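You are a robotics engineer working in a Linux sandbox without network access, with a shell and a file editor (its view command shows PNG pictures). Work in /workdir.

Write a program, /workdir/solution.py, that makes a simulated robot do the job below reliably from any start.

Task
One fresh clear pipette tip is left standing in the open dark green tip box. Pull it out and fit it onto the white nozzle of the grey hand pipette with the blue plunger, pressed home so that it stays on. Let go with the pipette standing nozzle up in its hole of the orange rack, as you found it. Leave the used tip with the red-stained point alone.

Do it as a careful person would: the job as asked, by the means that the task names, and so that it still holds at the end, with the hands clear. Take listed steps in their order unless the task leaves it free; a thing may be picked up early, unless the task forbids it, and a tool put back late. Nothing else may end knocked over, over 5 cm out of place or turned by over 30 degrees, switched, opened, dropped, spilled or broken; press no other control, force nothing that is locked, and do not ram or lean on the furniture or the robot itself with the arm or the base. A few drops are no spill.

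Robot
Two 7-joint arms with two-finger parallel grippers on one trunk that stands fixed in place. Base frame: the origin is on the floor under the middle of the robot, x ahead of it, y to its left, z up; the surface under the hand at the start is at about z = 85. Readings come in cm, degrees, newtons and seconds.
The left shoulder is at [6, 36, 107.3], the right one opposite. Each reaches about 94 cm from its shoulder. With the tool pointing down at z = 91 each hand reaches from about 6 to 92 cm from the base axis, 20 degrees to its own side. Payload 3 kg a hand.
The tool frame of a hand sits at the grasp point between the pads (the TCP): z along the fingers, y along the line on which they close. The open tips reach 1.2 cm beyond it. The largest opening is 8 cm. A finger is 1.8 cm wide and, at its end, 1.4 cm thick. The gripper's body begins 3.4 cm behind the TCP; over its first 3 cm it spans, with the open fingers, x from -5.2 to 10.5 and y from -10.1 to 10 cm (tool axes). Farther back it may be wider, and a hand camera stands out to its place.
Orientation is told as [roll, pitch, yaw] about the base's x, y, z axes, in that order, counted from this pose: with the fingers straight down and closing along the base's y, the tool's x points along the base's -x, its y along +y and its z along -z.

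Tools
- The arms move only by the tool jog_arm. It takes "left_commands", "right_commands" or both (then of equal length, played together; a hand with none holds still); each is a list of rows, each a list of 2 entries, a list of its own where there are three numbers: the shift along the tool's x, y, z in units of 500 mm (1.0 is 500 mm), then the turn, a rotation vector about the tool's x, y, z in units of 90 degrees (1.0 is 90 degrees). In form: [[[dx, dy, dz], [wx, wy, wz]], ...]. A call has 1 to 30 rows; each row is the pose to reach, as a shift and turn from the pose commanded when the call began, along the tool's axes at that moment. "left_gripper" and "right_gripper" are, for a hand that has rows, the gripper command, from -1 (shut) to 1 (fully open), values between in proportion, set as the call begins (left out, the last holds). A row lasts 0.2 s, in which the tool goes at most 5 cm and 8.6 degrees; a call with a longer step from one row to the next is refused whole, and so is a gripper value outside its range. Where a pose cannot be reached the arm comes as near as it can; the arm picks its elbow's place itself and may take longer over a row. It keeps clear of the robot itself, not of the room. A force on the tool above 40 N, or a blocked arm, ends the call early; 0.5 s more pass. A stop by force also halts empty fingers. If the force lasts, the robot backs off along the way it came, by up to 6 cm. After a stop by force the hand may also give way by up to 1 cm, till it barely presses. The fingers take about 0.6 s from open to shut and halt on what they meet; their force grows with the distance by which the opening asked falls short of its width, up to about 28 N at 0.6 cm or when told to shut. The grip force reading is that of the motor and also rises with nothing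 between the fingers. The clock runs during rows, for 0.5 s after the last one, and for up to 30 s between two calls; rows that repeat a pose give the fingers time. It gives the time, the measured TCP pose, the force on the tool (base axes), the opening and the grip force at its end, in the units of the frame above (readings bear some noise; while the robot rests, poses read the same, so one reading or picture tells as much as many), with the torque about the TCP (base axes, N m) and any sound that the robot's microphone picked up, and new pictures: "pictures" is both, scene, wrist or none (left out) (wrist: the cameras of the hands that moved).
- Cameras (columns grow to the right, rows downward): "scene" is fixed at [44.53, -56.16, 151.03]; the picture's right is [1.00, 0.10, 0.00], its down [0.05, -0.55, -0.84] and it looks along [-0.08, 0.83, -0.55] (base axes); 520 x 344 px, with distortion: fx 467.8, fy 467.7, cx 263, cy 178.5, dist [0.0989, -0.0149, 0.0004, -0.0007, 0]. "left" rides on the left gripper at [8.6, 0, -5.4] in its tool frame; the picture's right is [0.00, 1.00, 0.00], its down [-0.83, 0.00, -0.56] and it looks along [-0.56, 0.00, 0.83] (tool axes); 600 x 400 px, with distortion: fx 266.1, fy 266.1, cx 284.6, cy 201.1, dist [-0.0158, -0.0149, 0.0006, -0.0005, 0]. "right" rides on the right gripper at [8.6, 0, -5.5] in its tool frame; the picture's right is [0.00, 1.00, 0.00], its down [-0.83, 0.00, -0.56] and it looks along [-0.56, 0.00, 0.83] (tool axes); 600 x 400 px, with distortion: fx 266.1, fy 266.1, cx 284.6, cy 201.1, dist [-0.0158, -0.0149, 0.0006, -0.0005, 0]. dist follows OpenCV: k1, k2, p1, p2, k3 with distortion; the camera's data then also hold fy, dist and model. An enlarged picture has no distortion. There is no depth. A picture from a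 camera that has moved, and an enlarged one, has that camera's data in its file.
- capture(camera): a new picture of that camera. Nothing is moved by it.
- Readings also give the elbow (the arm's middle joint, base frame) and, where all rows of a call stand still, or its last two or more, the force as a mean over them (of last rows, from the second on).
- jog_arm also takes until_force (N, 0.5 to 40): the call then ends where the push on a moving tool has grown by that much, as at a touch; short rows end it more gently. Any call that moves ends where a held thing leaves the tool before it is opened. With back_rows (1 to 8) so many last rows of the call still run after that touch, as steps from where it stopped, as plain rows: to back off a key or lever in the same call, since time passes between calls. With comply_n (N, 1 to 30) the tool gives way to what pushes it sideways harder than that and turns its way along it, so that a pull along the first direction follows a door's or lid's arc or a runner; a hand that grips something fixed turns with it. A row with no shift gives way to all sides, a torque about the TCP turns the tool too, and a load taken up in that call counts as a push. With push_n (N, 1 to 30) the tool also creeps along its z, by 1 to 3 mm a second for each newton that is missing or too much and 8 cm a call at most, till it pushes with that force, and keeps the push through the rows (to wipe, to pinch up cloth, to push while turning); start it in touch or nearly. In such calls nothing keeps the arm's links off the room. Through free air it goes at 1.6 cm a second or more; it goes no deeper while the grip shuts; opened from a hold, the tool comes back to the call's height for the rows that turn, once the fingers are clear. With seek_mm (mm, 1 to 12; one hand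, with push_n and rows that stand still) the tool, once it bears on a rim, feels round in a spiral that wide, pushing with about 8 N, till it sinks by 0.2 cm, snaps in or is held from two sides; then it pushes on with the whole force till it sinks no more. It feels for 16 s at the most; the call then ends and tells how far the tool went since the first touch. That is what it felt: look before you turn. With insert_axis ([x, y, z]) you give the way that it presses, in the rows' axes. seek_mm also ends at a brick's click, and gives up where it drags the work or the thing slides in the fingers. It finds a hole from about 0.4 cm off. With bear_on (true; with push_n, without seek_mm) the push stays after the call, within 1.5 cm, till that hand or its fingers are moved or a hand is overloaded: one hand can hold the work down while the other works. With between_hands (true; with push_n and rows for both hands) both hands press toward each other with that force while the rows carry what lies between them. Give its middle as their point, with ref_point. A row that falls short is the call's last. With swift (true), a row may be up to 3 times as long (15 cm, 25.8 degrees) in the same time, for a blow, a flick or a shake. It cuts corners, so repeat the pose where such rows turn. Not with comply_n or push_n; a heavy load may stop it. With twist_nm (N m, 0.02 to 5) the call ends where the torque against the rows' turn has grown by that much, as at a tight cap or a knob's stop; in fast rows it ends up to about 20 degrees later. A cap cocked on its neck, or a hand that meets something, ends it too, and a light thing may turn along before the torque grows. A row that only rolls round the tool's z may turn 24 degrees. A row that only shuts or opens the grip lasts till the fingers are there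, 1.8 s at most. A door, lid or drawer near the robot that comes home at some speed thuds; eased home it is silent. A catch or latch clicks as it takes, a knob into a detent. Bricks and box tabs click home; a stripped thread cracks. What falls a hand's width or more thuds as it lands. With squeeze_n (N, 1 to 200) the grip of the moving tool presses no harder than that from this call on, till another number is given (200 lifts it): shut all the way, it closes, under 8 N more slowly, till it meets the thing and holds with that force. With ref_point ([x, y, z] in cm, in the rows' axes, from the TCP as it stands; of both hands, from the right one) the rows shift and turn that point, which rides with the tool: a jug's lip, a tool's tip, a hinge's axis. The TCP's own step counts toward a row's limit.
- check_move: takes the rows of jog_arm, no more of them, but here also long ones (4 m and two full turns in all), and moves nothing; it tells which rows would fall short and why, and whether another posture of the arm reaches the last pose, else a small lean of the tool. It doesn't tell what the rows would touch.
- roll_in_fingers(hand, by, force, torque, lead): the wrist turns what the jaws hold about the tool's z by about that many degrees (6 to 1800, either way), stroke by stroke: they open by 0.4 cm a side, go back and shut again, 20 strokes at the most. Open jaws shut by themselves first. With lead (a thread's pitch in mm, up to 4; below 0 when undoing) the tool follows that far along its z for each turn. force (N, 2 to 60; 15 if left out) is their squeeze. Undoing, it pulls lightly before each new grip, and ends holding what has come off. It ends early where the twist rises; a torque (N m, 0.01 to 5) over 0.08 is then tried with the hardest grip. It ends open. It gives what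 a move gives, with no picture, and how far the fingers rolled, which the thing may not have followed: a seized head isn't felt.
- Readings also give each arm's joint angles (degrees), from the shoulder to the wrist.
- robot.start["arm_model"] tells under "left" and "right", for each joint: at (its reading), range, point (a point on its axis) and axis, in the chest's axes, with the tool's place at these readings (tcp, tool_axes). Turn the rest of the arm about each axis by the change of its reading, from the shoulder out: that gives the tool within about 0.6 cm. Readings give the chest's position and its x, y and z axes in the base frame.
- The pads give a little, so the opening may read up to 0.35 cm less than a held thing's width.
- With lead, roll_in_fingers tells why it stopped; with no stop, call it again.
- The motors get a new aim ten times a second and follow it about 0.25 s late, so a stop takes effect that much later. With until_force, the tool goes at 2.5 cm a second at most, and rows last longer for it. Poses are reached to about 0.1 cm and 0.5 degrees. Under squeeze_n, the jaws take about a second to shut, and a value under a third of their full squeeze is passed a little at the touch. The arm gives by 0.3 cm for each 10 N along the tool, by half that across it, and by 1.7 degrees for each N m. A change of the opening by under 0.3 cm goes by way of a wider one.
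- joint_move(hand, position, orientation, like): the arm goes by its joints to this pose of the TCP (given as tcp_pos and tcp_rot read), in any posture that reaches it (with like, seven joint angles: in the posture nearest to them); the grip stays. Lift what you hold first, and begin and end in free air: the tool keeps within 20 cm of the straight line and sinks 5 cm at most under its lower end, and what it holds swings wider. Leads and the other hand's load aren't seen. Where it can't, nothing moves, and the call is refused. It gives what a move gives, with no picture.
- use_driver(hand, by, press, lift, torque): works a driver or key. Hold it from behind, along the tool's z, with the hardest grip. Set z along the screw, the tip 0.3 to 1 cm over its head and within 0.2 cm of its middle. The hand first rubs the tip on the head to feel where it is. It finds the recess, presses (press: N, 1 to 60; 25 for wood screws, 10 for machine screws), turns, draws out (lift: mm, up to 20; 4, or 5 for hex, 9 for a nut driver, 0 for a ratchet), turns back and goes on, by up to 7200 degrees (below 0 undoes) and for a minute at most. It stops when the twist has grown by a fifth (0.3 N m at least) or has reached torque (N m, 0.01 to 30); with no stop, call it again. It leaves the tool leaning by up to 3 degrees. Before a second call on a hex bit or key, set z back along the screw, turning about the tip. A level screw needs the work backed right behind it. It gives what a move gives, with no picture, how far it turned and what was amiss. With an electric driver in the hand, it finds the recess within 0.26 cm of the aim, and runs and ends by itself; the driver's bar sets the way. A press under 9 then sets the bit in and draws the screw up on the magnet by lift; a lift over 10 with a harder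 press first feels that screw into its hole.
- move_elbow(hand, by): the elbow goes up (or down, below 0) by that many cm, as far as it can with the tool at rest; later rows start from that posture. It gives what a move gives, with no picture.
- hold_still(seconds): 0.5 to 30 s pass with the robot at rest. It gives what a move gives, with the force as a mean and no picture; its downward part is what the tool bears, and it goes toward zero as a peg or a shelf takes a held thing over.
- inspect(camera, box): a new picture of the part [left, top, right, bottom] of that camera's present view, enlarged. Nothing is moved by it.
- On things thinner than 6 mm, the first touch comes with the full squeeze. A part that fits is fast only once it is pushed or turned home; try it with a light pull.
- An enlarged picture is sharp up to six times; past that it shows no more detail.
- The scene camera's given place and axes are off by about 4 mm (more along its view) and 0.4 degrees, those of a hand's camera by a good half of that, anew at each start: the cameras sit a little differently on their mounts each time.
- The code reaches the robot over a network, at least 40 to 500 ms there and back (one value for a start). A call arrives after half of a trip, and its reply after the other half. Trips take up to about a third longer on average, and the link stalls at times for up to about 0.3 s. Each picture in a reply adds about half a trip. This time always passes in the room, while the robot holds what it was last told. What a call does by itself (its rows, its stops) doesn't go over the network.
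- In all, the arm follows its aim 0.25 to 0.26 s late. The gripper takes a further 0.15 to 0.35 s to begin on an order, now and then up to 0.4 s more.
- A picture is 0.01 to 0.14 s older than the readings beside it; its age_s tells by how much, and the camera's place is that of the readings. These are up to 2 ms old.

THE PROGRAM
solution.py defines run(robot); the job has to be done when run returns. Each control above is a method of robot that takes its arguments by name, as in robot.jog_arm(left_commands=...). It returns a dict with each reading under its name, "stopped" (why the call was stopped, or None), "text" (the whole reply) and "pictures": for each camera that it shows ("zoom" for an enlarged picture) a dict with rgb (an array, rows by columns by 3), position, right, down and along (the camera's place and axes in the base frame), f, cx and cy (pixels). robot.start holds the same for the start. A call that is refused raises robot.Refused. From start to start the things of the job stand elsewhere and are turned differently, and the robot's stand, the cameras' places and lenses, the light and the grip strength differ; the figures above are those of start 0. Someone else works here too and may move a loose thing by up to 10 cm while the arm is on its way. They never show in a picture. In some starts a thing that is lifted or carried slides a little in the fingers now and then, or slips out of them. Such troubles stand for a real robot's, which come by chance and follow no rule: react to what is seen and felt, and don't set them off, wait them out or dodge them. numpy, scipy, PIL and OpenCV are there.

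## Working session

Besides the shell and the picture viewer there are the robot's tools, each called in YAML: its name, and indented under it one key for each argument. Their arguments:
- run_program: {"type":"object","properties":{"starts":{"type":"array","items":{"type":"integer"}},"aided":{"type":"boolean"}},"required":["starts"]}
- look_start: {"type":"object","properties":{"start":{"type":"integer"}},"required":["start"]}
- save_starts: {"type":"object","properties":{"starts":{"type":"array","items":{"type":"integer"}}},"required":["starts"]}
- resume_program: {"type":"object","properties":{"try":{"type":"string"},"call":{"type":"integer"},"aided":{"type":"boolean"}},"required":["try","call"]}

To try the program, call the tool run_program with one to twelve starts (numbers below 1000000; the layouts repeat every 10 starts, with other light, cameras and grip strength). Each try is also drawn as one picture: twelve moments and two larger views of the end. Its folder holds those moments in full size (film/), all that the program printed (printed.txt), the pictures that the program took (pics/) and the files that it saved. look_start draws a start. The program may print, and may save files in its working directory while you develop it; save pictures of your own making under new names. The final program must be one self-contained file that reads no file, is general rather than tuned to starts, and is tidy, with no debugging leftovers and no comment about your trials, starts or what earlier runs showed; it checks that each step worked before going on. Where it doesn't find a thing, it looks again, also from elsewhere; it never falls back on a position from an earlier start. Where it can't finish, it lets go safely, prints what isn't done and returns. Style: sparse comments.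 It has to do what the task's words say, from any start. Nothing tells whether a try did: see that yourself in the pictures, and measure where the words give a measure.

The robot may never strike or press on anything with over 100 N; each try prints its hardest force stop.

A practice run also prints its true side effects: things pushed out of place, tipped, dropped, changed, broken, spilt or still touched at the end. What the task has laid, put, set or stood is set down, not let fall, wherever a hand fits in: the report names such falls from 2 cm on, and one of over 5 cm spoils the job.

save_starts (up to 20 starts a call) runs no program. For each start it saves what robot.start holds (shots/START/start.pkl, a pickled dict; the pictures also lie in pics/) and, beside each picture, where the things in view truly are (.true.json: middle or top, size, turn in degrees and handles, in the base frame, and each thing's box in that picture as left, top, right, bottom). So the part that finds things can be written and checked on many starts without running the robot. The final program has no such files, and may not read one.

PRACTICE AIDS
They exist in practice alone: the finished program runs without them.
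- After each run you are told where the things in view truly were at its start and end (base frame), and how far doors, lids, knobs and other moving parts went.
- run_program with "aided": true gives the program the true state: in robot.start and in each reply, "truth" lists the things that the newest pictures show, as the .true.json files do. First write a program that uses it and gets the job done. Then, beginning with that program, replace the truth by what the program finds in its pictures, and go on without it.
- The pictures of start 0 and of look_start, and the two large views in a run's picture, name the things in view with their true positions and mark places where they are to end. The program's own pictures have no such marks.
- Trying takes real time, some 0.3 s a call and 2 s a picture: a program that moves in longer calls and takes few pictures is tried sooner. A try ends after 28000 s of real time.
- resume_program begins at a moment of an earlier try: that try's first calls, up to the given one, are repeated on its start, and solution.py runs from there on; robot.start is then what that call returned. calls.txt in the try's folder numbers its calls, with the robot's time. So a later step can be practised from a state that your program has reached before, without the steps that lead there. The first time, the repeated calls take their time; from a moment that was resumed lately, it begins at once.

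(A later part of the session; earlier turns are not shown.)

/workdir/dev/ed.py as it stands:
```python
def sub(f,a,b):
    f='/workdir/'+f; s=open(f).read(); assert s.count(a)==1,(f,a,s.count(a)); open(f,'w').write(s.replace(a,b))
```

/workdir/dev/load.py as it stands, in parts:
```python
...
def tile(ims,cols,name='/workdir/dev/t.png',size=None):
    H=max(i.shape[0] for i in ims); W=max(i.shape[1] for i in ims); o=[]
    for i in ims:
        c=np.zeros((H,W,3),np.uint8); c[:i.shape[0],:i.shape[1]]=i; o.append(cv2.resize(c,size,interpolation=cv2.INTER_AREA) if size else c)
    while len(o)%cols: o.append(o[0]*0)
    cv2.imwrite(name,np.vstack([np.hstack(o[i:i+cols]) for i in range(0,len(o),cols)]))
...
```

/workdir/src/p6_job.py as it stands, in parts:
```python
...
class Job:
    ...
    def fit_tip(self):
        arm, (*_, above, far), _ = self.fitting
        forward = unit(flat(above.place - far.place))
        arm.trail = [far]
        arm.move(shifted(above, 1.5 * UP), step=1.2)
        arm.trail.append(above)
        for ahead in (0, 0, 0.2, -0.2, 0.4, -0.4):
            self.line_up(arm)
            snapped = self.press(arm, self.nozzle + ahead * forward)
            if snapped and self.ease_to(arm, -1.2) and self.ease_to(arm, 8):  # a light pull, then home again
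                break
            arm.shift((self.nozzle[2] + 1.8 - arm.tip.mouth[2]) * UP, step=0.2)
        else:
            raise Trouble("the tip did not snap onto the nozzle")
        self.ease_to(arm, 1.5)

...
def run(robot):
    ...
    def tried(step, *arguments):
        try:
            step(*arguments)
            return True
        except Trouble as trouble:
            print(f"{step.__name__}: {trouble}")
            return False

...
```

```bash
cd /workdir; grep RESULT runs/028_*/notes.txt | sed 's/runs.028_start//; s/.notes.txt:RESULT//'
```

```text
30 load [-0.27 -0.    0.45] | +0.00: 13 d-0.05 f-0.08 l-0.01 | -0.12: 71 d0.20 f-0.07 l+0.07 | +0.12: 52 d0.17 f+0.02 l-0.02 | -0.24: 10 d0.00 f+0.05 l-0.01 | +0.24: 40 d0.08 f-0.19 l-0.00 | -0.36: 43 d0.20 f+0.29 l-0.01
31 load [-0.23  0.03  0.32] | +0.00: 11 d0.13 f+0.04 l+0.01 | -0.12: 13 d0.09 f+0.03 l-0.01 | +0.12: 52 d0.09 f-0.02 l+0.01 | -0.24: 49 d0.19 f-0.09 l-0.02 | +0.24: 57 d0.11 f+0.00 l-0.00 | -0.36: 44 d0.07 f+0.16 l+0.03
32 load [-0.2  -0.01  0.33] | +0.00: 10 d0.06 f+0.07 l-0.03 | -0.12: 12 d0.24 f+0.03 l+0.01 | +0.12: 43 d0.05 f-0.05 l-0.01 | -0.24: 13 d0.09 f-0.14 l-0.00 | +0.24: 55 d0.21 f+0.11 l+0.01 | -0.36: 12 d0.03 f-0.15 l-0.05
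33 load [-0.08  0.    0.44] | +0.00: 9 d0.19 f+0.07 l+0.02 | -0.12: 5 d-0.07 f+0.26 l+0.02 | +0.12: 42 d0.02 f-0.08 l+0.01 | -0.24: 11 d0.06 f-0.31 l+0.01 | +0.24: 39 d0.14 f+0.01 l+0.01 | -0.36: 44 d0.17 f+0.17 l+0.01
34 load [-0.06 -0.01  0.2 ] | +0.00: 12 d0.16 f+0.13 l-0.04 | -0.12: 44 d0.04 f+0.08 l+0.00 | +0.12: 46 d0.02 f-0.01 l+0.02 | -0.24: 12 d-0.05 f-0.22 l-0.02 | +0.24: 50 d0.18 f+0.11 l+0.01 | -0.36: 39 d0.10 f-0.09 l-0.00
35 load [-0.76 -0.01  0.8 ] | +0.00: 9 d0.16 f+0.06 l-0.00 | -0.12: 14 d0.23 f-0.06 l+0.00 | +0.12: 39 d0.08 f-0.07 l+0.00 | -0.24: 41 d0.22 f-0.08 l-0.01 | +0.24: 38 d0.28 f+0.02 l+0.00 | -0.36: 31 d0.29 f+0.11 l+0.01
37 load [-0.25 -0.01  0.68] | +0.00: 20 d0.13 f+0.07 l+0.01 | -0.12: 10 d0.08 f-0.07 l+0.01 | +0.12: 46 d-0.04 f-0.04 l+0.00 | -0.24: 10 d0.13 f-0.12 l-0.03 | +0.24: 49 d0.14 f+0.05 l+0.04 | -0.36: 15 d0.06 f-0.20 l+0.03
38 load [-0.35 -0.01  0.2 ] | +0.00: 11 d0.11 f+0.20 l+0.03 | -0.12: 38 d-0.02 f-0.11 l+0.03 | +0.12: 9 d0.18 f+0.05 l-0.02 | -0.24: 16 d0.13 f-0.04 l+0.01 | +0.24: 33 d0.04 f-0.08 l+0.03 | -0.36: 44 d0.13 f-0.09 l-0.05
```

```bash
cd /workdir; python - <<'E'
exec(open('dev/ed.py').read())
sub('src/p6_job.py','''        for ahead in (0, 0, 0.2, -0.2, 0.4, -0.4):
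''','''        for ahead in (-0.08, -0.08, -0.2, 0.04, -0.12, -0.35, 0.2):  # the camera judges distance worst
''')
sub('src/p6_job.py','''        except Trouble as trouble:
            print(f"{step.__name__}''','''        except (Trouble, ValueError, IndexError, cv2.error) as trouble:
            print(f"{step.__name__}''')
E
bash dev/build.sh; cp -r src dev/src_029; wc -l solution.py; awk 'length>120' solution.py; grep -nE "open\(|pickle|truth|DEBUG|note\(" solution.py; python -m pyflakes solution.py 2>&1 | head; cat src/p3_room.py src/p5b_loose.py; sed -n 1,8p src/p4_vision.py; sed -n 28,103p src/p4_vision.py
```

```text
1218 solution.py
python3.13: No module named pyflakes
AZIMUTHS = np.arange(-180, 180, 4.0)
BLOCKED = 1000.0


def ways(places, azimuths, camera, stops):
    """Poses for each azimuth, from a working place outward; a stop is (back, up, dip)."""
    return [Pose(places - back * heading(azimuths) + up * UP, tool_axes(azimuths, dip, camera))
            for back, up, dip in stops]


def pick(options, index):
    return [Pose(places[index], axes[index]) for places, axes in options]


class Room:
    """Distances to whatever stands on the bench, and moves planned to keep them."""

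    CELL = 0.6

    def __init__(self, points, bench):
        self.corner = np.array([0, -105, bench])
        self.tops = np.zeros((225, 350), int)
        self.add(points + 50 * UP * (points[:, 2:] > bench + 25))  # tall things may go on beyond the pictures

    def add(self, points):
        cells = np.rint((points - self.corner) / self.CELL).astype(int)
        cells = cells[((cells[:, :2] >= 0) & (cells[:, :2] < self.tops.shape)).all(1)]
        np.maximum.at(self.tops, (cells[:, 0], cells[:, 1]), cells[:, 2])
        self.distances = ndimage.distance_transform_edt(np.arange(80) > self.tops[..., None]) * self.CELL

    def distance(self, places):
        cells = np.moveaxis((places - self.corner) / self.CELL, -1, 0)
        return ndimage.map_coordinates(self.distances, cells, order=1, mode="nearest")

    def clutter(self, places):
        """From 0 over open bench to 1 over a tall thing."""
        return 1 - self.distance(flat(places) + (self.corner[2] + 10) * UP) / 10

    def gaps(self, arm, postures, fingers=True, other=None):
        centres, radii = arm.spheres(postures, fingers)
        mast = norm(flat(centres - arm.chest)) - 8
        unseen_above = arm.chest[2] + 62 - centres[..., 2]
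        gaps = np.minimum(self.distance(centres), np.minimum(mast, unseen_above))
        if other:
            places, sizes = other.spheres(other.posture)
            apart, nearest = cKDTree(places).query(centres, distance_upper_bound=20)
            gaps = np.minimum(gaps, apart - np.append(sizes, 0)[nearest])
        return gaps - radii

    def allows(self, arm, pose, other):
        posture, miss = arm.solve(pose, arm.posture, 10)
        return miss < 0.2 and self.gaps(arm, posture, False, other).min() > 0.2

    def hand_gaps(self, poses):
        hand = np.vstack([BODY[BODY[:, 0] == 6, 1:], (0, 2.6, -1.8, 1.3), (0, -2.6, -1.8, 1.3)])
        return (self.distance(poses.place[:, None] + hand[:, :3] @ poses.axes.swapaxes(1, 2)) - hand[:, 3]).min(1)

    def rate(self, arm, options, other=None, margin=0.3):
        """For each way out from a working pose its cost, and the best postures along it."""
        poses = pick(options, np.s_[:, None])
        seeds = RELAXED + rng.uniform(-1, 1, (len(poses[0].place), 48, 7)) * [70, 70, 110, 50, 150, 70, 150]
        for spread in (20, 12, 8, 4, 0):
            postures = [arm.solve(poses[0], seeds, 30 if spread == 20 else 8)[0]]
            costs = np.square((postures[0] - RELAXED) / 170).sum(-1)
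            for pose in poses:
                posture, miss = arm.solve(pose, postures[-1], 6)
                postures.append(posture)
                gaps = self.gaps(arm, posture, False, other) - margin
                slack = np.minimum(posture - LOW, HIGH - posture)
                costs += 2 * np.exp(-gaps / 1.2).sum(-1) + 2 * np.exp(-slack / 6).sum(-1) + 10 * miss
                costs += BLOCKED * ((miss > 0.2) | (gaps.min(-1) < 0))
            best = np.take_along_axis(np.stack(postures[1:], 2), costs.argsort(1)[:, :8, None, None], 1)
            seeds = np.concatenate([np.roll(best[:, :, 0], k, 0) for k in (0, 0, 0, 1, -1)], 1)
            seeds[:, 8:] += rng.normal(0, spread, seeds[:, 8:].shape)
        return costs.min(1), best[:, 0]

    def route(self, arm, goal, other):
        """Two postures that lead the arm clear to the goal, and the goal."""
        straight = np.linspace(arm.posture, goal, 4)
        count = int(norm(goal - arm.posture) / 8) + 12
        blend = np.maximum(0, 1 - abs(np.linspace(0, 3, count)[:, None] - np.arange(4)))

        def corners(detours):
            both, apart = detours[..., :7], detours[..., 7:]
            return straight + np.stack([0 * both, both + apart, both - apart, 0 * both], -2)

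        def ease(detours):
            postures = blend @ corners(detours)
            gaps = self.gaps(arm, postures, other=other).min(-1)
            slack = np.minimum(postures - LOW, HIGH - postures).min(-1)
            risk = 1 + 30 * np.exp(-gaps / 1.5) + 3 * np.exp(-slack / 3)
            cost = risk * norm(np.gradient(postures, axis=1))
            if arm.load:  # carry the tip by a short way over open bench
                places = arm.frames(postures)[..., 6, 3, :]
                cost += 8 * norm(np.gradient(places, axis=1))
                cost *= 1 + 1.5 * self.clutter(places)
            return -cost.sum(1)

        needed = min(1.5, self.gaps(arm, straight[[0, 3]], other=other).min() - 0.3)
        for spread in (20, 45):
            route = corners(maximise(ease, np.zeros(14), [spread] * 7 + [spread / 3] * 7, 10, 200)[0])
            if self.gaps(arm, np.linspace(route[:-1], route[1:], 50), other=other).min() > needed:
                return route[1:]
        raise Trouble(f"the {arm.name} arm has no free way")


def crowded(points, radius, count):
    return cKDTree(points).query(points, [count + 1], distance_upper_bound=radius)[0][:, 0] < radius


def stereo(views):
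    """Points of the scene with their colours, from the last view and others shifted sideways from it."""
    main, size = views[-1], tuple(views[-1].size)
    details = []
    for view in views:
        light = cv2.GaussianBlur(np.sqrt(view.rgb + 4), (0, 0), 0.7)
        details.append(cv2.undistort(np.tanh(2 * (light - cv2.GaussianBlur(light, (0, 0), 1.6))),
                                     view.matrix, view.dist))
    nearness = np.linspace(0, 1 / 14, 170)
    unproject = np.linalg.inv(main.matrix)
    costs = np.empty((len(nearness), size[1], size[0]), np.float32)
    for cost, near in zip(costs, nearness):
        errors = []
        for view, detail in zip(views[:-1], details):
            plane = view.axes @ (main.axes.T + near * np.outer(main.place - view.place, UP))
            moved = cv2.warpPerspective(detail, view.matrix @ plane @ unproject, size,
                                        flags=cv2.INTER_LINEAR | cv2.WARP_INVERSE_MAP)
            errors.append(cv2.blur(cv2.transform(cv2.absdiff(moved, details[-1]), np.ones((1, 3))), (5, 5)))
        cost[:] = sum(errors) / len(errors)
    level = costs.argmin(0).clip(1, len(nearness) - 2)
    before, best, after = (np.take_along_axis(costs, level[None] + k, 0)[0] for k in (-1, 0, 1))
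    for k in range(-4, 5):
        np.put_along_axis(costs, (level[None] + k).clip(0, len(nearness) - 1), 9, 0)
    edge = abs(details[-1]).sum(2)
    sure = (best < 0.72 * costs.min(0)) & (best < 0.62 * cv2.blur(edge, (5, 5))) & (edge > 0.25) & (level > 16)
    level = level + 0.5 * (before - after) / np.maximum(before + after - 2 * best, 1e-6)
    sure &= ndimage.morphological_gradient(level, 3) < 0.025 * level
    rows, columns = np.nonzero(sure)
    rays = np.c_[columns, rows, np.ones(len(rows))] @ unproject.T @ main.axes
    cloud = np.c_[main.place + rays / (level[sure, None] * nearness[1]),
                  cv2.undistort(main.rgb, main.matrix, main.dist)[sure]]
    matches = np.c_[columns, rows, 4 * level[sure]]
    cloud = cloud[crowded(matches, 8, 20)]
    return cloud[crowded(cloud[:, :3], 4, 40)]


def paler(before, after, level):
    """The later view, showing from 0 to 1 how much each pixel has gained in blue."""
    was = before.colours(after.on_level(np.indices(after.size).T, level).reshape(after.rgb.shape))
    was, now = (np.log(cv2.GaussianBlur(rgb[..., 2], (0, 0), 0.7) + 30) for rgb in (was, after.rgb))
    was += cv2.GaussianBlur(np.clip(now - was, -0.1, 0.1), (0, 0), 10)
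    view = copy(after)
    view.rgb = np.dstack([np.clip(10 * (now - cv2.dilate(was, np.ones((3, 3)))), 0, 1)] * 3)
    return view


def new_streaks(before, after, bench):
    """Lines along which the later views agree on something pale that the earlier ones did not show."""
    views = [paler(*pair, bench + 2) for pair in zip(before, after)]

    def gain(points):
        return np.mean([np.sqrt(view.colours(points)[..., 0]) * view.shows(points, 3) for view in views], 0)

    main = views[-1]
    pixels = np.indices(main.size).T.reshape(-1, 2)[np.argsort(-main.rgb[..., 0], None)[:8000]]
    spots = np.stack([main.on_level(pixels, bench + height) for height in np.arange(0.4, 14, 0.7)], 1)
    gains = gain(spots) * (norm(spots - main.place) < 90)
    spots = spots.reshape(-1, 3)[np.argsort(-gains, None)[:2000]]
    axes = heading(np.arange(0, 180, 7.5))
    streaks = spots[:, None, None] + np.linspace(-3.5, 3.5, 8)[:, None] * axes[:, None]
    aside = 1.2 * np.cross(UP, axes)[:, None]
    rates = (gain(streaks) - np.maximum(gain(streaks + aside), gain(streaks - aside))).mean(2)
    found = []
    while len(found) < 3 and rates.max() > 0.2:
        spot, axis = np.unravel_index(rates.argmax(), rates.shape)
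        found.append(Line(spots[spot] - TIP_LENGTH / 2 * axes[axis], axes[axis]))
        rates[norm(spots - spots[spot]) < 6] = 0
    return found


def looks_fresh(view, tip):
    """Whether a body along this line is paler than the ground on both sides, and not red at its point."""
    along = np.linspace(0.3, TIP_LENGTH - 0.8, 24)[:, None]
    side = unit(np.cross(tip.axis, tip.mouth - view.place))
    centres, radii = tip.mouth + along * tip.axis, np.interp(along, *TIP.T)
    body = np.mean([view.colours(centres + k * radii * side) for k in (-0.6, 0, 0.6)], 0)
    gains = body - [view.colours(centres + k * (radii + 0.2) * side) for k in (-1, 1)]
    red, green, blue = gains.T
    return (blue.min(1) > 2).mean() > 0.65 and (red - green)[-3:].min(1).mean() < 20


def fit_loose_tip(views, guess):
    """The fresh tip that lies along the guess, either way round; or None."""
    middle = guess.mouth + TIP_LENGTH / 2 * guess.axis
    side = unit(np.cross(UP, guess.axis))
    directions = np.array([guess.axis, side, unit(middle - views[0].place), side, UP])
    spread = np.array([1, 0.3, 0.6, 0.08, 0.15])

    def fit(axis):
        def lines(trials):
            axes = unit(axis + trials[..., 3:] @ directions[3:])
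            return Line(middle + trials[..., :3] @ directions[:3] - TIP_LENGTH / 2 * axes, axes)

        def rate(trials, widths):
            ends, axes = lines(trials)
            seen = [tip_marks(view, view, ends, axes, width) for view in views for width in widths]
            propped = np.tanh(abs(axes[:, 2] + 0.05) / 0.1)  # on level ground it slopes by 1 in 20
            return np.mean(seen, (0, 1)) - 0.005 * np.square(trials / spread).sum(1) - 0.15 * propped

        best, quality = refine(rate, np.zeros(5), spread, (0.12,), (0.05,), tries=4)
        return lines(best), quality

    tip, quality = max(fit(guess.axis), fit(-guess.axis), key=lambda found: found[1])
    return tip if quality > 1.1 and all(looks_fresh(view, tip) for view in views) else None


PITCH = 0.95
HOLES = PITCH * np.array([[i - 5.5, j - 3.5, 0] for i in range(12) for j in range(8)])
BOX = np.array([12.8, 9.2, 9.0])
COLLAR_HEIGHT, COLLAR_RADIUS, TIP_LENGTH = 1.6, 0.48, 8.8


def camera_correction(view, pose, opening):
    """Error of a hand camera's place, in tool axes, from where the dark pads meet the fingers."""
def fit_deck(view, guess):
    """Pose of the tip box's deck from its 12 by 8 holes, or None."""
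    grey = cv2.GaussianBlur(view.rgb.mean(2), (0, 0), 0.8)
    hole = 0.7 * view.focal[0] / view.depth(guess)
    window = np.ones((int(0.8 * hole) * 2 + 1,) * 2, np.uint8)
    dark = grey < 0.72 * cv2.morphologyEx(grey, cv2.MORPH_CLOSE, window)
    _, _, stats, centres = cv2.connectedComponentsWithStats(dark.astype(np.uint8), connectivity=4)
    area = stats[:, 4] / hole ** 2
    centres = centres[(area > 0.08) & (area < 1.5) & (stats[:, 4] > 0.45 * stats[:, 2] * stats[:, 3])]
    if len(centres) < 60:
        return None
    spots = view.on_level(centres, guess[2])
    gaps, neighbours = cKDTree(spots).query(spots, [2, 3])
    pitch = np.median(gaps)
    regular = (abs(gaps / pitch - 1) < 0.15).all(1)
    steps = (spots[neighbours] - spots[:, None])[regular] @ [1, 1j, 0]
    centres, spots = centres[regular], spots[regular]
    if len(spots) < 60:
        return None

    def periodic(trials):
        cells = (spots @ [1, 1j, 0]) * np.exp(-1j * trials[:, :1]) / trials[:, 1:]
        return sum(abs(np.exp(2j * np.pi * part).mean(1)) for part in (cells.real, cells.imag))

    (turn, pitch), _ = maximise(periodic, [np.angle((steps ** 4).sum()) / 4, pitch], [0.03, 0.03], 4, 100)
    tree, options = cKDTree(spots), []
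    anchor = spots[tree.query(np.median(spots, 0))[1]]
    for angle in (turn, turn + np.pi / 2):
        grid = HOLES @ deck_pose(anchor, angle).axes.T * pitch / PITCH
        for middle in anchor - grid:
            miss, match = tree.query(middle + grid)
            options.append((miss < 0.3 * pitch, match, middle, angle))
    options.sort(key=lambda option: -option[0].sum())
    seen, match, middle, angle = options[0]
    if seen.sum() < max(60, options[1][0].sum() + 2):
        return None

    def misses(fit):
        deck = deck_pose(fit[:3], fit[3])
        return (view.project(deck.place + HOLES[seen] @ deck.axes.T) - centres[match[seen]]).ravel()

    fit = least_squares(misses, [*middle, angle], loss="soft_l1", f_scale=0.3).x
    return deck_pose(fit[:3], fit[3]) if abs(fit[2] - guess[2]) < 2.5 else None


def find_standing_tip(view, deck):
    """The tip in the deck, whose milky collar lightens the holes that it covers; or None."""
    holes = deck.place + HOLES @ deck.axes.T
    probes = holes[:, None] + 0.2 * np.vstack([heading(np.arange(0, 360, 45.0)), np.zeros(3)])
    blue = view.colours(probes)[..., 2]
    empty = np.median(blue, 0)
    plate = np.median(view.colours(holes + PITCH / 2 * deck.axes[:, :2].sum(1))[:, 2])
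    light = np.clip((blue - empty) / (plate - empty.mean()), 0, 0.7).ravel()
    probes = probes.reshape(-1, 3)
    sight = view.place - probes
    sight = flat(sight) * COLLAR_HEIGHT / sight[:, 2:]
    apart = holes[:, None] - probes
    along = np.clip((apart * sight).sum(2) / (sight ** 2).sum(1), 0, 1)
    covered = norm(apart - along[..., None] * sight) < COLLAR_RADIUS
    rates = covered @ (light - 0.3)
    return Line(holes[rates.argmax()] + COLLAR_HEIGHT * UP, -UP) if rates.max() > 2 else None


def lid_sides(view, deck):
    """The long sides where the clear lid may stand; it is hinged opposite the label."""
    across = deck.axes[:, 1]
    facing = unit(view.place - deck.place) @ across
    if abs(facing) < 0.25:
        return [across, -across]
    front = np.sign(facing) * across
    wall = deck.place + front * BOX[1] / 2 - np.linspace(3.5, 6, 8)[:, None, None] * UP
    middle, rim = (np.median(view.colours(wall + np.outer(row, deck.axes[:, 0])))
                   for row in ([-2, -1, 0, 1, 2], [-5, -4.5, 4.5, 5]))
    return [-front if middle > 1.8 * rim else front]
```

run_program:
  starts: [40,41,42,43,44,45,46,47,48,49]

```text
start 40: the program ran to its end; ended at 389 s after 207 calls; force stops 0; side effects: none; picture: runs/029_start40/film.png
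truly, at the start (base frame, cm): hand pipette middle [46.0, -1.6, 96.7], turned -90.0 degrees; glass vial middle [67.0, -18.0, 94.3], turned -62.0 degrees; glass vial middle [67.0, -19.7, 94.3], turned -75.0 degrees; glass vial middle [67.0, -16.4, 94.3], turned -99.0 degrees; glass vial middle [67.0, -21.3, 94.3], turned -88.0 degrees; glass vial middle [67.0, -14.8, 94.3], turned -86.0 degrees; glass vial middle [67.0, -22.9, 94.3], turned -101.0 degrees; glass vial middle [67.0, -13.2, 94.3], turned -73.0 degrees; glass vial middle [67.0, -24.5, 94.3], turned -64.0 degrees; glass vial middle [67.0, -11.6, 94.3], turned -110.0 degrees; glass vial middle [69.1, -18.0, 94.3], turned -109.0 degrees; glass vial middle [69.1, -19.7, 94.3], turned -72.0 degrees; glass vial middle [69.1, -16.4, 94.3], turned -96.0 degrees; glass vial middle [69.1, -21.3, 94.3], turned -85.0 degrees; glass vial middle [67.0, -26.1, 94.3], turned -77.0 degrees; glass vial middle [69.1, -14.8, 94.3], turned -83.0 degrees
truly, at the end (base frame, cm): hand pipette middle [46.0, -1.7, 96.7], turned -90.0 degrees; fresh pipette tip middle [46.0, -1.7, 109.6], turned -91.0 degrees
truly, parts that move: tip box lid turns from 0 (shut) to 115 (open) degrees: 110 at the start, 110 to 110.1 on the way, 110.1 at the end
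The tip is on the nozzle.

start 41: the program ran to its end; ended at 343 s after 206 calls; force stops 0; side effects: none; picture: runs/029_start41/film.png
truly, at the start (base frame, cm): hand pipette middle [46.0, -1.6, 96.7], turned -90.0 degrees; glass vial middle [67.0, -13.2, 94.3], turned -73.0 degrees; glass vial middle [69.1, -14.8, 94.3], turned -83.0 degrees; glass vial middle [71.1, -14.8, 94.3], turned -80.0 degrees; vial rack middle [70.1, -18.5, 93.0], turned -90.0 degrees; tube rack middle [46.0, -10.0, 87.7], turned -90.0 degrees; sample pot cap middle [61.9, -34.6, 90.1], turned -90.0 degrees; used pipette tip middle [56.7, -25.7, 85.3], turned -160.0 degrees; carboy cap middle [75.5, 46.7, 103.4], turned -90.0 degrees; fresh pipette tip middle [62.2, 23.0, 91.2], turned -90.0 degrees; glass bottle middle [71.4, -32.7, 92.1], turned -86.0 degrees; sample pot middle [61.9, -34.6, 87.7], turned -90.0 degrees
truly, at the end (base frame, cm): hand pipette middle [46.1, -1.7, 96.7], turned -90.0 degrees; fresh pipette tip middle [46.0, -1.6, 109.6], turned -90.0 degrees
truly, parts that move: tip box lid turns from 0 (shut) to 115 (open) degrees: 110 at the start, 110 to 110.1 on the way, 110.1 at the end; shaker table slides from -3 (shut) to 3 (open) mm: 0 at the start, 0 to 0 on the way, 0 at the end; pump switch turns from 0 (shut) to 24 (open) degrees: -0 at the start, -0 to -0 on the way, -0 at the end; pump speed dial turns from 0 (shut) to 180 (open) degrees: 120 at the start, 120 to 120 on the way, 120 at the end
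The tip is on the nozzle.

start 42: the program ran to its end; ended at 301 s after 209 calls; force stops 0; side effects: none; picture: runs/029_start42/film.png
truly, at the start (base frame, cm): hand pipette middle [66.8, -26.6, 96.7], turned -135.0 degrees; sample pot cap middle [54.7, -61.1, 90.1], turned -135.0 degrees; tube rack middle [60.8, -32.5, 87.7], turned -135.0 degrees; glass vial middle [64.3, -58.8, 94.3], turned -122.0 degrees; glass vial middle [65.4, -57.6, 94.3], turned -109.0 degrees; glass vial middle [66.6, -56.5, 94.3], turned -146.0 degrees; glass vial middle [67.7, -55.3, 94.3], turned -133.0 degrees; used pipette tip middle [57.3, -51.2, 85.3], turned 155.0 degrees; glass vial middle [68.9, -54.2, 94.3], turned -120.0 degrees; glass vial middle [70.0, -53.1, 94.3], turned -107.0 degrees; glass vial middle [71.2, -51.9, 94.3], turned -144.0 degrees; sample pot middle [54.7, -61.1, 87.7], turned -135.0 degrees; glass vial middle [69.2, -56.8, 94.3], turned -130.0 degrees; glass vial middle [72.3, -50.8, 94.3], turned -131.0 degrees; glass vial middle [70.3, -55.6, 94.3], turned -117.0 degrees; glass vial middle [71.5, -54.5, 94.3], turned -154.0 degrees
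truly, at the end (base frame, cm): hand pipette middle [66.7, -26.6, 96.7], turned -135.0 degrees; fresh pipette tip middle [66.7, -26.6, 109.6], turned -114.0 degrees
truly, parts that move: pipette plunger slides from 0 (shut) to 14 (open) mm: -0 at the start, -0 to -0 on the way, -0 at the end; tip box lid turns from 0 (shut) to 115 (open) degrees: 110 at the start, 110 to 110.1 on the way, 110.1 at the end
The tip is on the nozzle.

start 43: the program ran to its end; ended at 318 s after 203 calls; force stops 0; side effects: none; picture: runs/029_start43/film.png
truly, at the start (base frame, cm): hand pipette middle [46.0, -1.6, 96.7], turned -90.0 degrees; glass vial middle [67.0, -13.2, 94.3], turned -73.0 degrees; glass vial middle [67.0, -11.5, 94.3], turned -110.0 degrees; glass vial middle [67.0, -14.8, 94.3], turned -86.0 degrees; glass vial middle [67.0, -16.4, 94.3], turned -99.0 degrees; glass vial middle [67.0, -18.0, 94.3], turned -62.0 degrees; glass vial middle [67.0, -19.6, 94.3], turned -75.0 degrees; glass vial middle [69.1, -13.2, 94.3], turned -70.0 degrees; glass vial middle [69.1, -11.5, 94.3], turned -107.0 degrees; glass vial middle [69.1, -14.8, 94.3], turned -83.0 degrees; glass vial middle [67.0, -21.3, 94.3], turned -88.0 degrees; glass vial middle [69.1, -16.4, 94.3], turned -96.0 degrees; glass vial middle [69.1, -18.0, 94.3], turned -109.0 degrees; glass vial middle [67.0, -22.9, 94.3], turned -101.0 degrees; glass vial middle [69.1, -19.6, 94.3], turned -72.0 degrees; glass vial middle [71.1, -13.2, 94.3], turned -67.0 degrees
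truly, at the end (base frame, cm): hand pipette middle [46.1, -1.7, 96.7], turned -90.0 degrees; fresh pipette tip middle [46.1, -1.7, 109.6], turned -68.0 degrees
truly, parts that move: tip box lid turns from 0 (shut) to 115 (open) degrees: 110 at the start, 110 to 110 on the way, 110 at the end; pipette plunger slides from 0 (shut) to 14 (open) mm: -0 at the start, -0 to -0 on the way, -0 at the end
The tip is on the nozzle.

start 44: the program ran to its end; ended at 371 s after 203 calls; force stops 0; side effects: none; picture: runs/029_start44/film.png
truly, at the start (base frame, cm): hand pipette middle [46.0, -1.6, 96.7], turned -90.0 degrees; tube rack middle [46.0, -10.0, 87.7], turned -90.0 degrees; glass vial middle [67.0, -19.7, 94.3], turned -75.0 degrees; vial rack middle [70.1, -18.5, 93.0], turned -90.0 degrees; fresh pipette tip middle [62.2, 23.0, 91.2], turned -90.0 degrees; used pipette tip middle [56.7, -25.7, 85.3], turned -160.0 degrees; sample pot cap middle [61.9, -34.6, 90.1], turned -90.0 degrees
truly, at the end (base frame, cm): hand pipette middle [46.2, -1.8, 96.7], turned -90.0 degrees; fresh pipette tip middle [46.2, -1.9, 109.6], turned -90.0 degrees
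truly, parts that move: tip box lid turns from 0 (shut) to 115 (open) degrees: 110 at the start, 110 to 110.2 on the way, 110.2 at the end; shaker table slides from -3 (shut) to 3 (open) mm: 0 at the start, 0 to 0 on the way, 0 at the end; pump switch turns from 0 (shut) to 24 (open) degrees: -0 at the start, -0 to -0 on the way, -0 at the end; pump speed dial turns from 0 (shut) to 180 (open) degrees: 120 at the start, 120 to 120 on the way, 120 at the end
The tip is on the nozzle.

start 45: the program ran to its end; ended at 303 s after 197 calls; force stops 0; side effects: none; picture: runs/029_start45/film.png
truly, at the start (base frame, cm): hand pipette middle [66.8, -26.6, 96.7], turned -135.0 degrees; sample pot cap middle [54.7, -61.2, 90.1], turned -135.0 degrees; tube rack middle [60.8, -32.5, 87.7], turned -135.0 degrees; glass vial middle [64.3, -58.8, 94.3], turned -122.0 degrees; glass vial middle [65.4, -57.6, 94.3], turned -109.0 degrees; glass vial middle [66.6, -56.5, 94.3], turned -146.0 degrees; used pipette tip middle [57.3, -51.2, 85.3], turned 155.0 degrees; glass vial middle [67.7, -55.4, 94.3], turned -133.0 degrees; glass vial middle [68.9, -54.2, 94.3], turned -120.0 degrees; sample pot middle [54.7, -61.2, 87.7], turned -135.0 degrees; glass vial middle [70.0, -53.1, 94.3], turned -107.0 degrees; glass vial middle [71.2, -51.9, 94.3], turned -144.0 degrees; glass vial middle [70.3, -55.7, 94.3], turned -117.0 degrees; glass vial middle [72.3, -50.8, 94.3], turned -131.0 degrees; glass vial middle [71.5, -54.5, 94.3], turned -154.0 degrees; glass vial middle [73.4, -49.6, 94.3], turned -118.0 degrees
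truly, at the end (base frame, cm): hand pipette middle [66.8, -26.6, 96.7], turned -135.0 degrees; fresh pipette tip middle [66.8, -26.5, 109.6], turned -134.0 degrees
truly, parts that move: tip box lid turns from 0 (shut) to 115 (open) degrees: 110 at the start, 110 to 110.1 on the way, 110.1 at the end
The tip is on the nozzle.

start 46: the program ran to its end; ended at 316 s after 202 calls; force stops 0; side effects: none; picture: runs/029_start46/film.png
truly, at the start (base frame, cm): hand pipette middle [46.0, -1.6, 96.7], turned -90.0 degrees; glass vial middle [67.0, -19.7, 94.3], turned -75.0 degrees; glass vial middle [67.0, -21.3, 94.3], turned -88.0 degrees; glass vial middle [67.0, -18.0, 94.3], turned -62.0 degrees; glass vial middle [67.0, -22.9, 94.3], turned -101.0 degrees; glass vial middle [67.0, -16.4, 94.3], turned -99.0 degrees; glass vial middle [67.0, -24.5, 94.3], turned -64.0 degrees; glass vial middle [69.1, -19.7, 94.3], turned -72.0 degrees; glass vial middle [69.1, -21.3, 94.3], turned -85.0 degrees; glass vial middle [69.1, -18.0, 94.3], turned -109.0 degrees; glass vial middle [67.0, -14.8, 94.3], turned -86.0 degrees; glass vial middle [69.1, -16.4, 94.3], turned -96.0 degrees; glass vial middle [67.0, -26.1, 94.3], turned -77.0 degrees; glass vial middle [67.0, -13.2, 94.3], turned -73.0 degrees; glass vial middle [69.1, -14.8, 94.3], turned -83.0 degrees; glass vial middle [71.1, -19.7, 94.3], turned -69.0 degrees
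truly, at the end (base frame, cm): hand pipette middle [46.0, -1.6, 96.7], turned -90.0 degrees; fresh pipette tip middle [46.0, -1.7, 109.6], turned -91.0 degrees
truly, parts that move: tip box lid turns from 0 (shut) to 115 (open) degrees: 110 at the start, 110 to 110.4 on the way, 110.4 at the end; pipette plunger slides from 0 (shut) to 14 (open) mm: -0 at the start, -0 to -0 on the way, -0 at the end
The tip is on the nozzle.

start 47: the program ran to its end; ended at 285 s after 204 calls; force stops 0; side effects: none; picture: runs/029_start47/film.png
truly, at the start (base frame, cm): hand pipette middle [46.0, -1.6, 96.7], turned -90.0 degrees; glass vial middle [67.0, -18.0, 94.3], turned -62.0 degrees; glass vial middle [67.0, -19.7, 94.3], turned -75.0 degrees; fresh pipette tip middle [62.2, 23.0, 91.2], turned -90.0 degrees; glass vial middle [67.0, -21.3, 94.3], turned -88.0 degrees; glass vial middle [67.0, -14.8, 94.3], turned -86.0 degrees; glass vial middle [67.0, -22.9, 94.3], turned -101.0 degrees; glass vial middle [67.0, -24.5, 94.3], turned -64.0 degrees; glass vial middle [67.0, -11.6, 94.3], turned -110.0 degrees; glass vial middle [69.1, -18.0, 94.3], turned -109.0 degrees; glass vial middle [69.1, -19.7, 94.3], turned -72.0 degrees; glass vial middle [69.1, -16.4, 94.3], turned -96.0 degrees; glass vial middle [67.0, -26.1, 94.3], turned -77.0 degrees; glass vial middle [69.1, -21.3, 94.3], turned -85.0 degrees; glass vial middle [69.1, -14.8, 94.3], turned -83.0 degrees; glass vial middle [69.1, -13.2, 94.3], turned -70.0 degrees
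truly, at the end (base frame, cm): hand pipette middle [45.9, -1.6, 96.7], turned -90.0 degrees; fresh pipette tip middle [45.9, -1.6, 109.6], turned -67.0 degrees
truly, parts that move: tip box lid turns from 0 (shut) to 115 (open) degrees: 110 at the start, 110 to 110.1 on the way, 110.1 at the end
The tip is on the nozzle.

start 48: the program ran to its end; ended at 344 s after 206 calls; force stops 0; side effects: none; picture: runs/029_start48/film.png
truly, at the start (base frame, cm): hand pipette middle [66.8, -26.6, 96.7], turned -135.0 degrees; sample pot cap middle [54.7, -61.1, 90.1], turned -135.0 degrees; glass vial middle [64.3, -58.8, 94.3], turned -122.0 degrees; glass vial middle [65.4, -57.6, 94.3], turned -109.0 degrees; glass vial middle [66.6, -56.5, 94.3], turned -146.0 degrees; glass vial middle [67.7, -55.3, 94.3], turned -133.0 degrees; glass vial middle [68.9, -54.2, 94.3], turned -120.0 degrees; glass vial middle [70.0, -53.1, 94.3], turned -107.0 degrees; glass vial middle [71.2, -51.9, 94.3], turned -144.0 degrees; used pipette tip middle [57.3, -51.2, 85.3], turned 155.0 degrees; sample pot middle [54.7, -61.1, 87.7], turned -135.0 degrees; glass vial middle [72.3, -50.8, 94.3], turned -131.0 degrees; tube rack middle [60.8, -32.5, 87.7], turned -135.0 degrees; glass vial middle [73.5, -49.6, 94.3], turned -118.0 degrees; glass vial middle [73.8, -52.2, 94.3], turned -128.0 degrees; vial rack middle [71.8, -55.6, 93.0], turned -135.0 degrees
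truly, at the end (base frame, cm): hand pipette middle [66.8, -26.6, 96.7], turned -135.0 degrees; fresh pipette tip middle [66.8, -26.6, 109.6], turned -115.0 degrees
truly, parts that move: pipette plunger slides from 0 (shut) to 14 (open) mm: -0 at the start, -0 to -0 on the way, -0 at the end; tip box lid turns from 0 (shut) to 115 (open) degrees: 110 at the start, 110 to 110 on the way, 110 at the end
The tip is on the nozzle.

start 49: the program ran to its end; ended at 305 s after 207 calls; force stops 0; side effects: none; picture: runs/029_start49/film.png
truly, at the start (base frame, cm): hand pipette middle [46.0, -1.6, 96.7], turned -90.0 degrees; glass vial middle [67.0, -13.2, 94.3], turned -73.0 degrees; glass vial middle [69.1, -11.6, 94.3], turned -107.0 degrees; glass vial middle [67.0, -21.3, 94.3], turned -88.0 degrees; glass vial middle [71.1, -11.6, 94.3], turned -104.0 degrees; glass vial middle [67.0, -22.9, 94.3], turned -101.0 degrees; glass vial middle [71.1, -16.4, 94.3], turned -93.0 degrees; glass vial middle [73.2, -13.2, 94.3], turned -64.0 degrees; vial rack middle [70.1, -18.5, 93.0], turned -90.0 degrees; glass vial middle [67.0, -26.1, 94.3], turned -77.0 degrees; glass vial middle [71.1, -21.3, 94.3], turned -82.0 degrees; tube rack middle [46.0, -10.0, 87.7], turned -90.0 degrees; fresh pipette tip middle [62.2, 23.0, 91.2], turned -90.0 degrees
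truly, at the end (base frame, cm): hand pipette middle [46.0, -1.5, 96.7], turned -90.0 degrees; fresh pipette tip middle [46.0, -1.5, 109.6], turned -72.0 degrees
truly, parts that move: tip box lid turns from 0 (shut) to 115 (open) degrees: 110 at the start, 110 to 110.1 on the way, 110.1 at the end
The tip is on the nozzle.
```

```bash
cd /workdir; ls runs/029_start40 runs/029_start40/film; ls runs/029_start40/pics | tail -6; tail -5 runs/029_start40/calls.txt | cut -c1-200; grep -c -i snap runs/029_*/calls.txt; python - <<'E'
exec(open('/workdir/dev/load.py').read())
ims=[]
for s in range(40,50):
    f=sorted(glob.glob(f'runs/029_start{s}/pics/*zoom*.png'))
    if f: ims.append(cv2.imread(f[-1]))
print(len(ims))
if ims: tile(ims,5,size=(330,220))
E
```

```text
runs/029_start40:
calls.txt
film
film.png
pics
printed.txt
solution.py

runs/029_start40/film:
00_0s.png
01_23s.png
02_40s.png
03_67s.png
04_90s.png
05_117s.png
06_146s.png
07_176s.png
08_220s.png
09_280s.png
10_329s.png
11_389s.png
224_zoom.json
224_zoom.png
227_right.json
227_right.png
228_zoom.json
228_zoom.png
201 381.4 s joint_move
202 383.3 s joint_move
203 385.1 s joint_move
204 386.9 s joint_move
205 389.0 s jog_arm
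runs/029_start40/calls.txt:0
runs/029_start41/calls.txt:0
runs/029_start42/calls.txt:0
runs/029_start43/calls.txt:0
runs/029_start44/calls.txt:0
runs/029_start45/calls.txt:0
runs/029_start46/calls.txt:0
runs/029_start47/calls.txt:0
runs/029_start48/calls.txt:0
runs/029_start49/calls.txt:0
10
```

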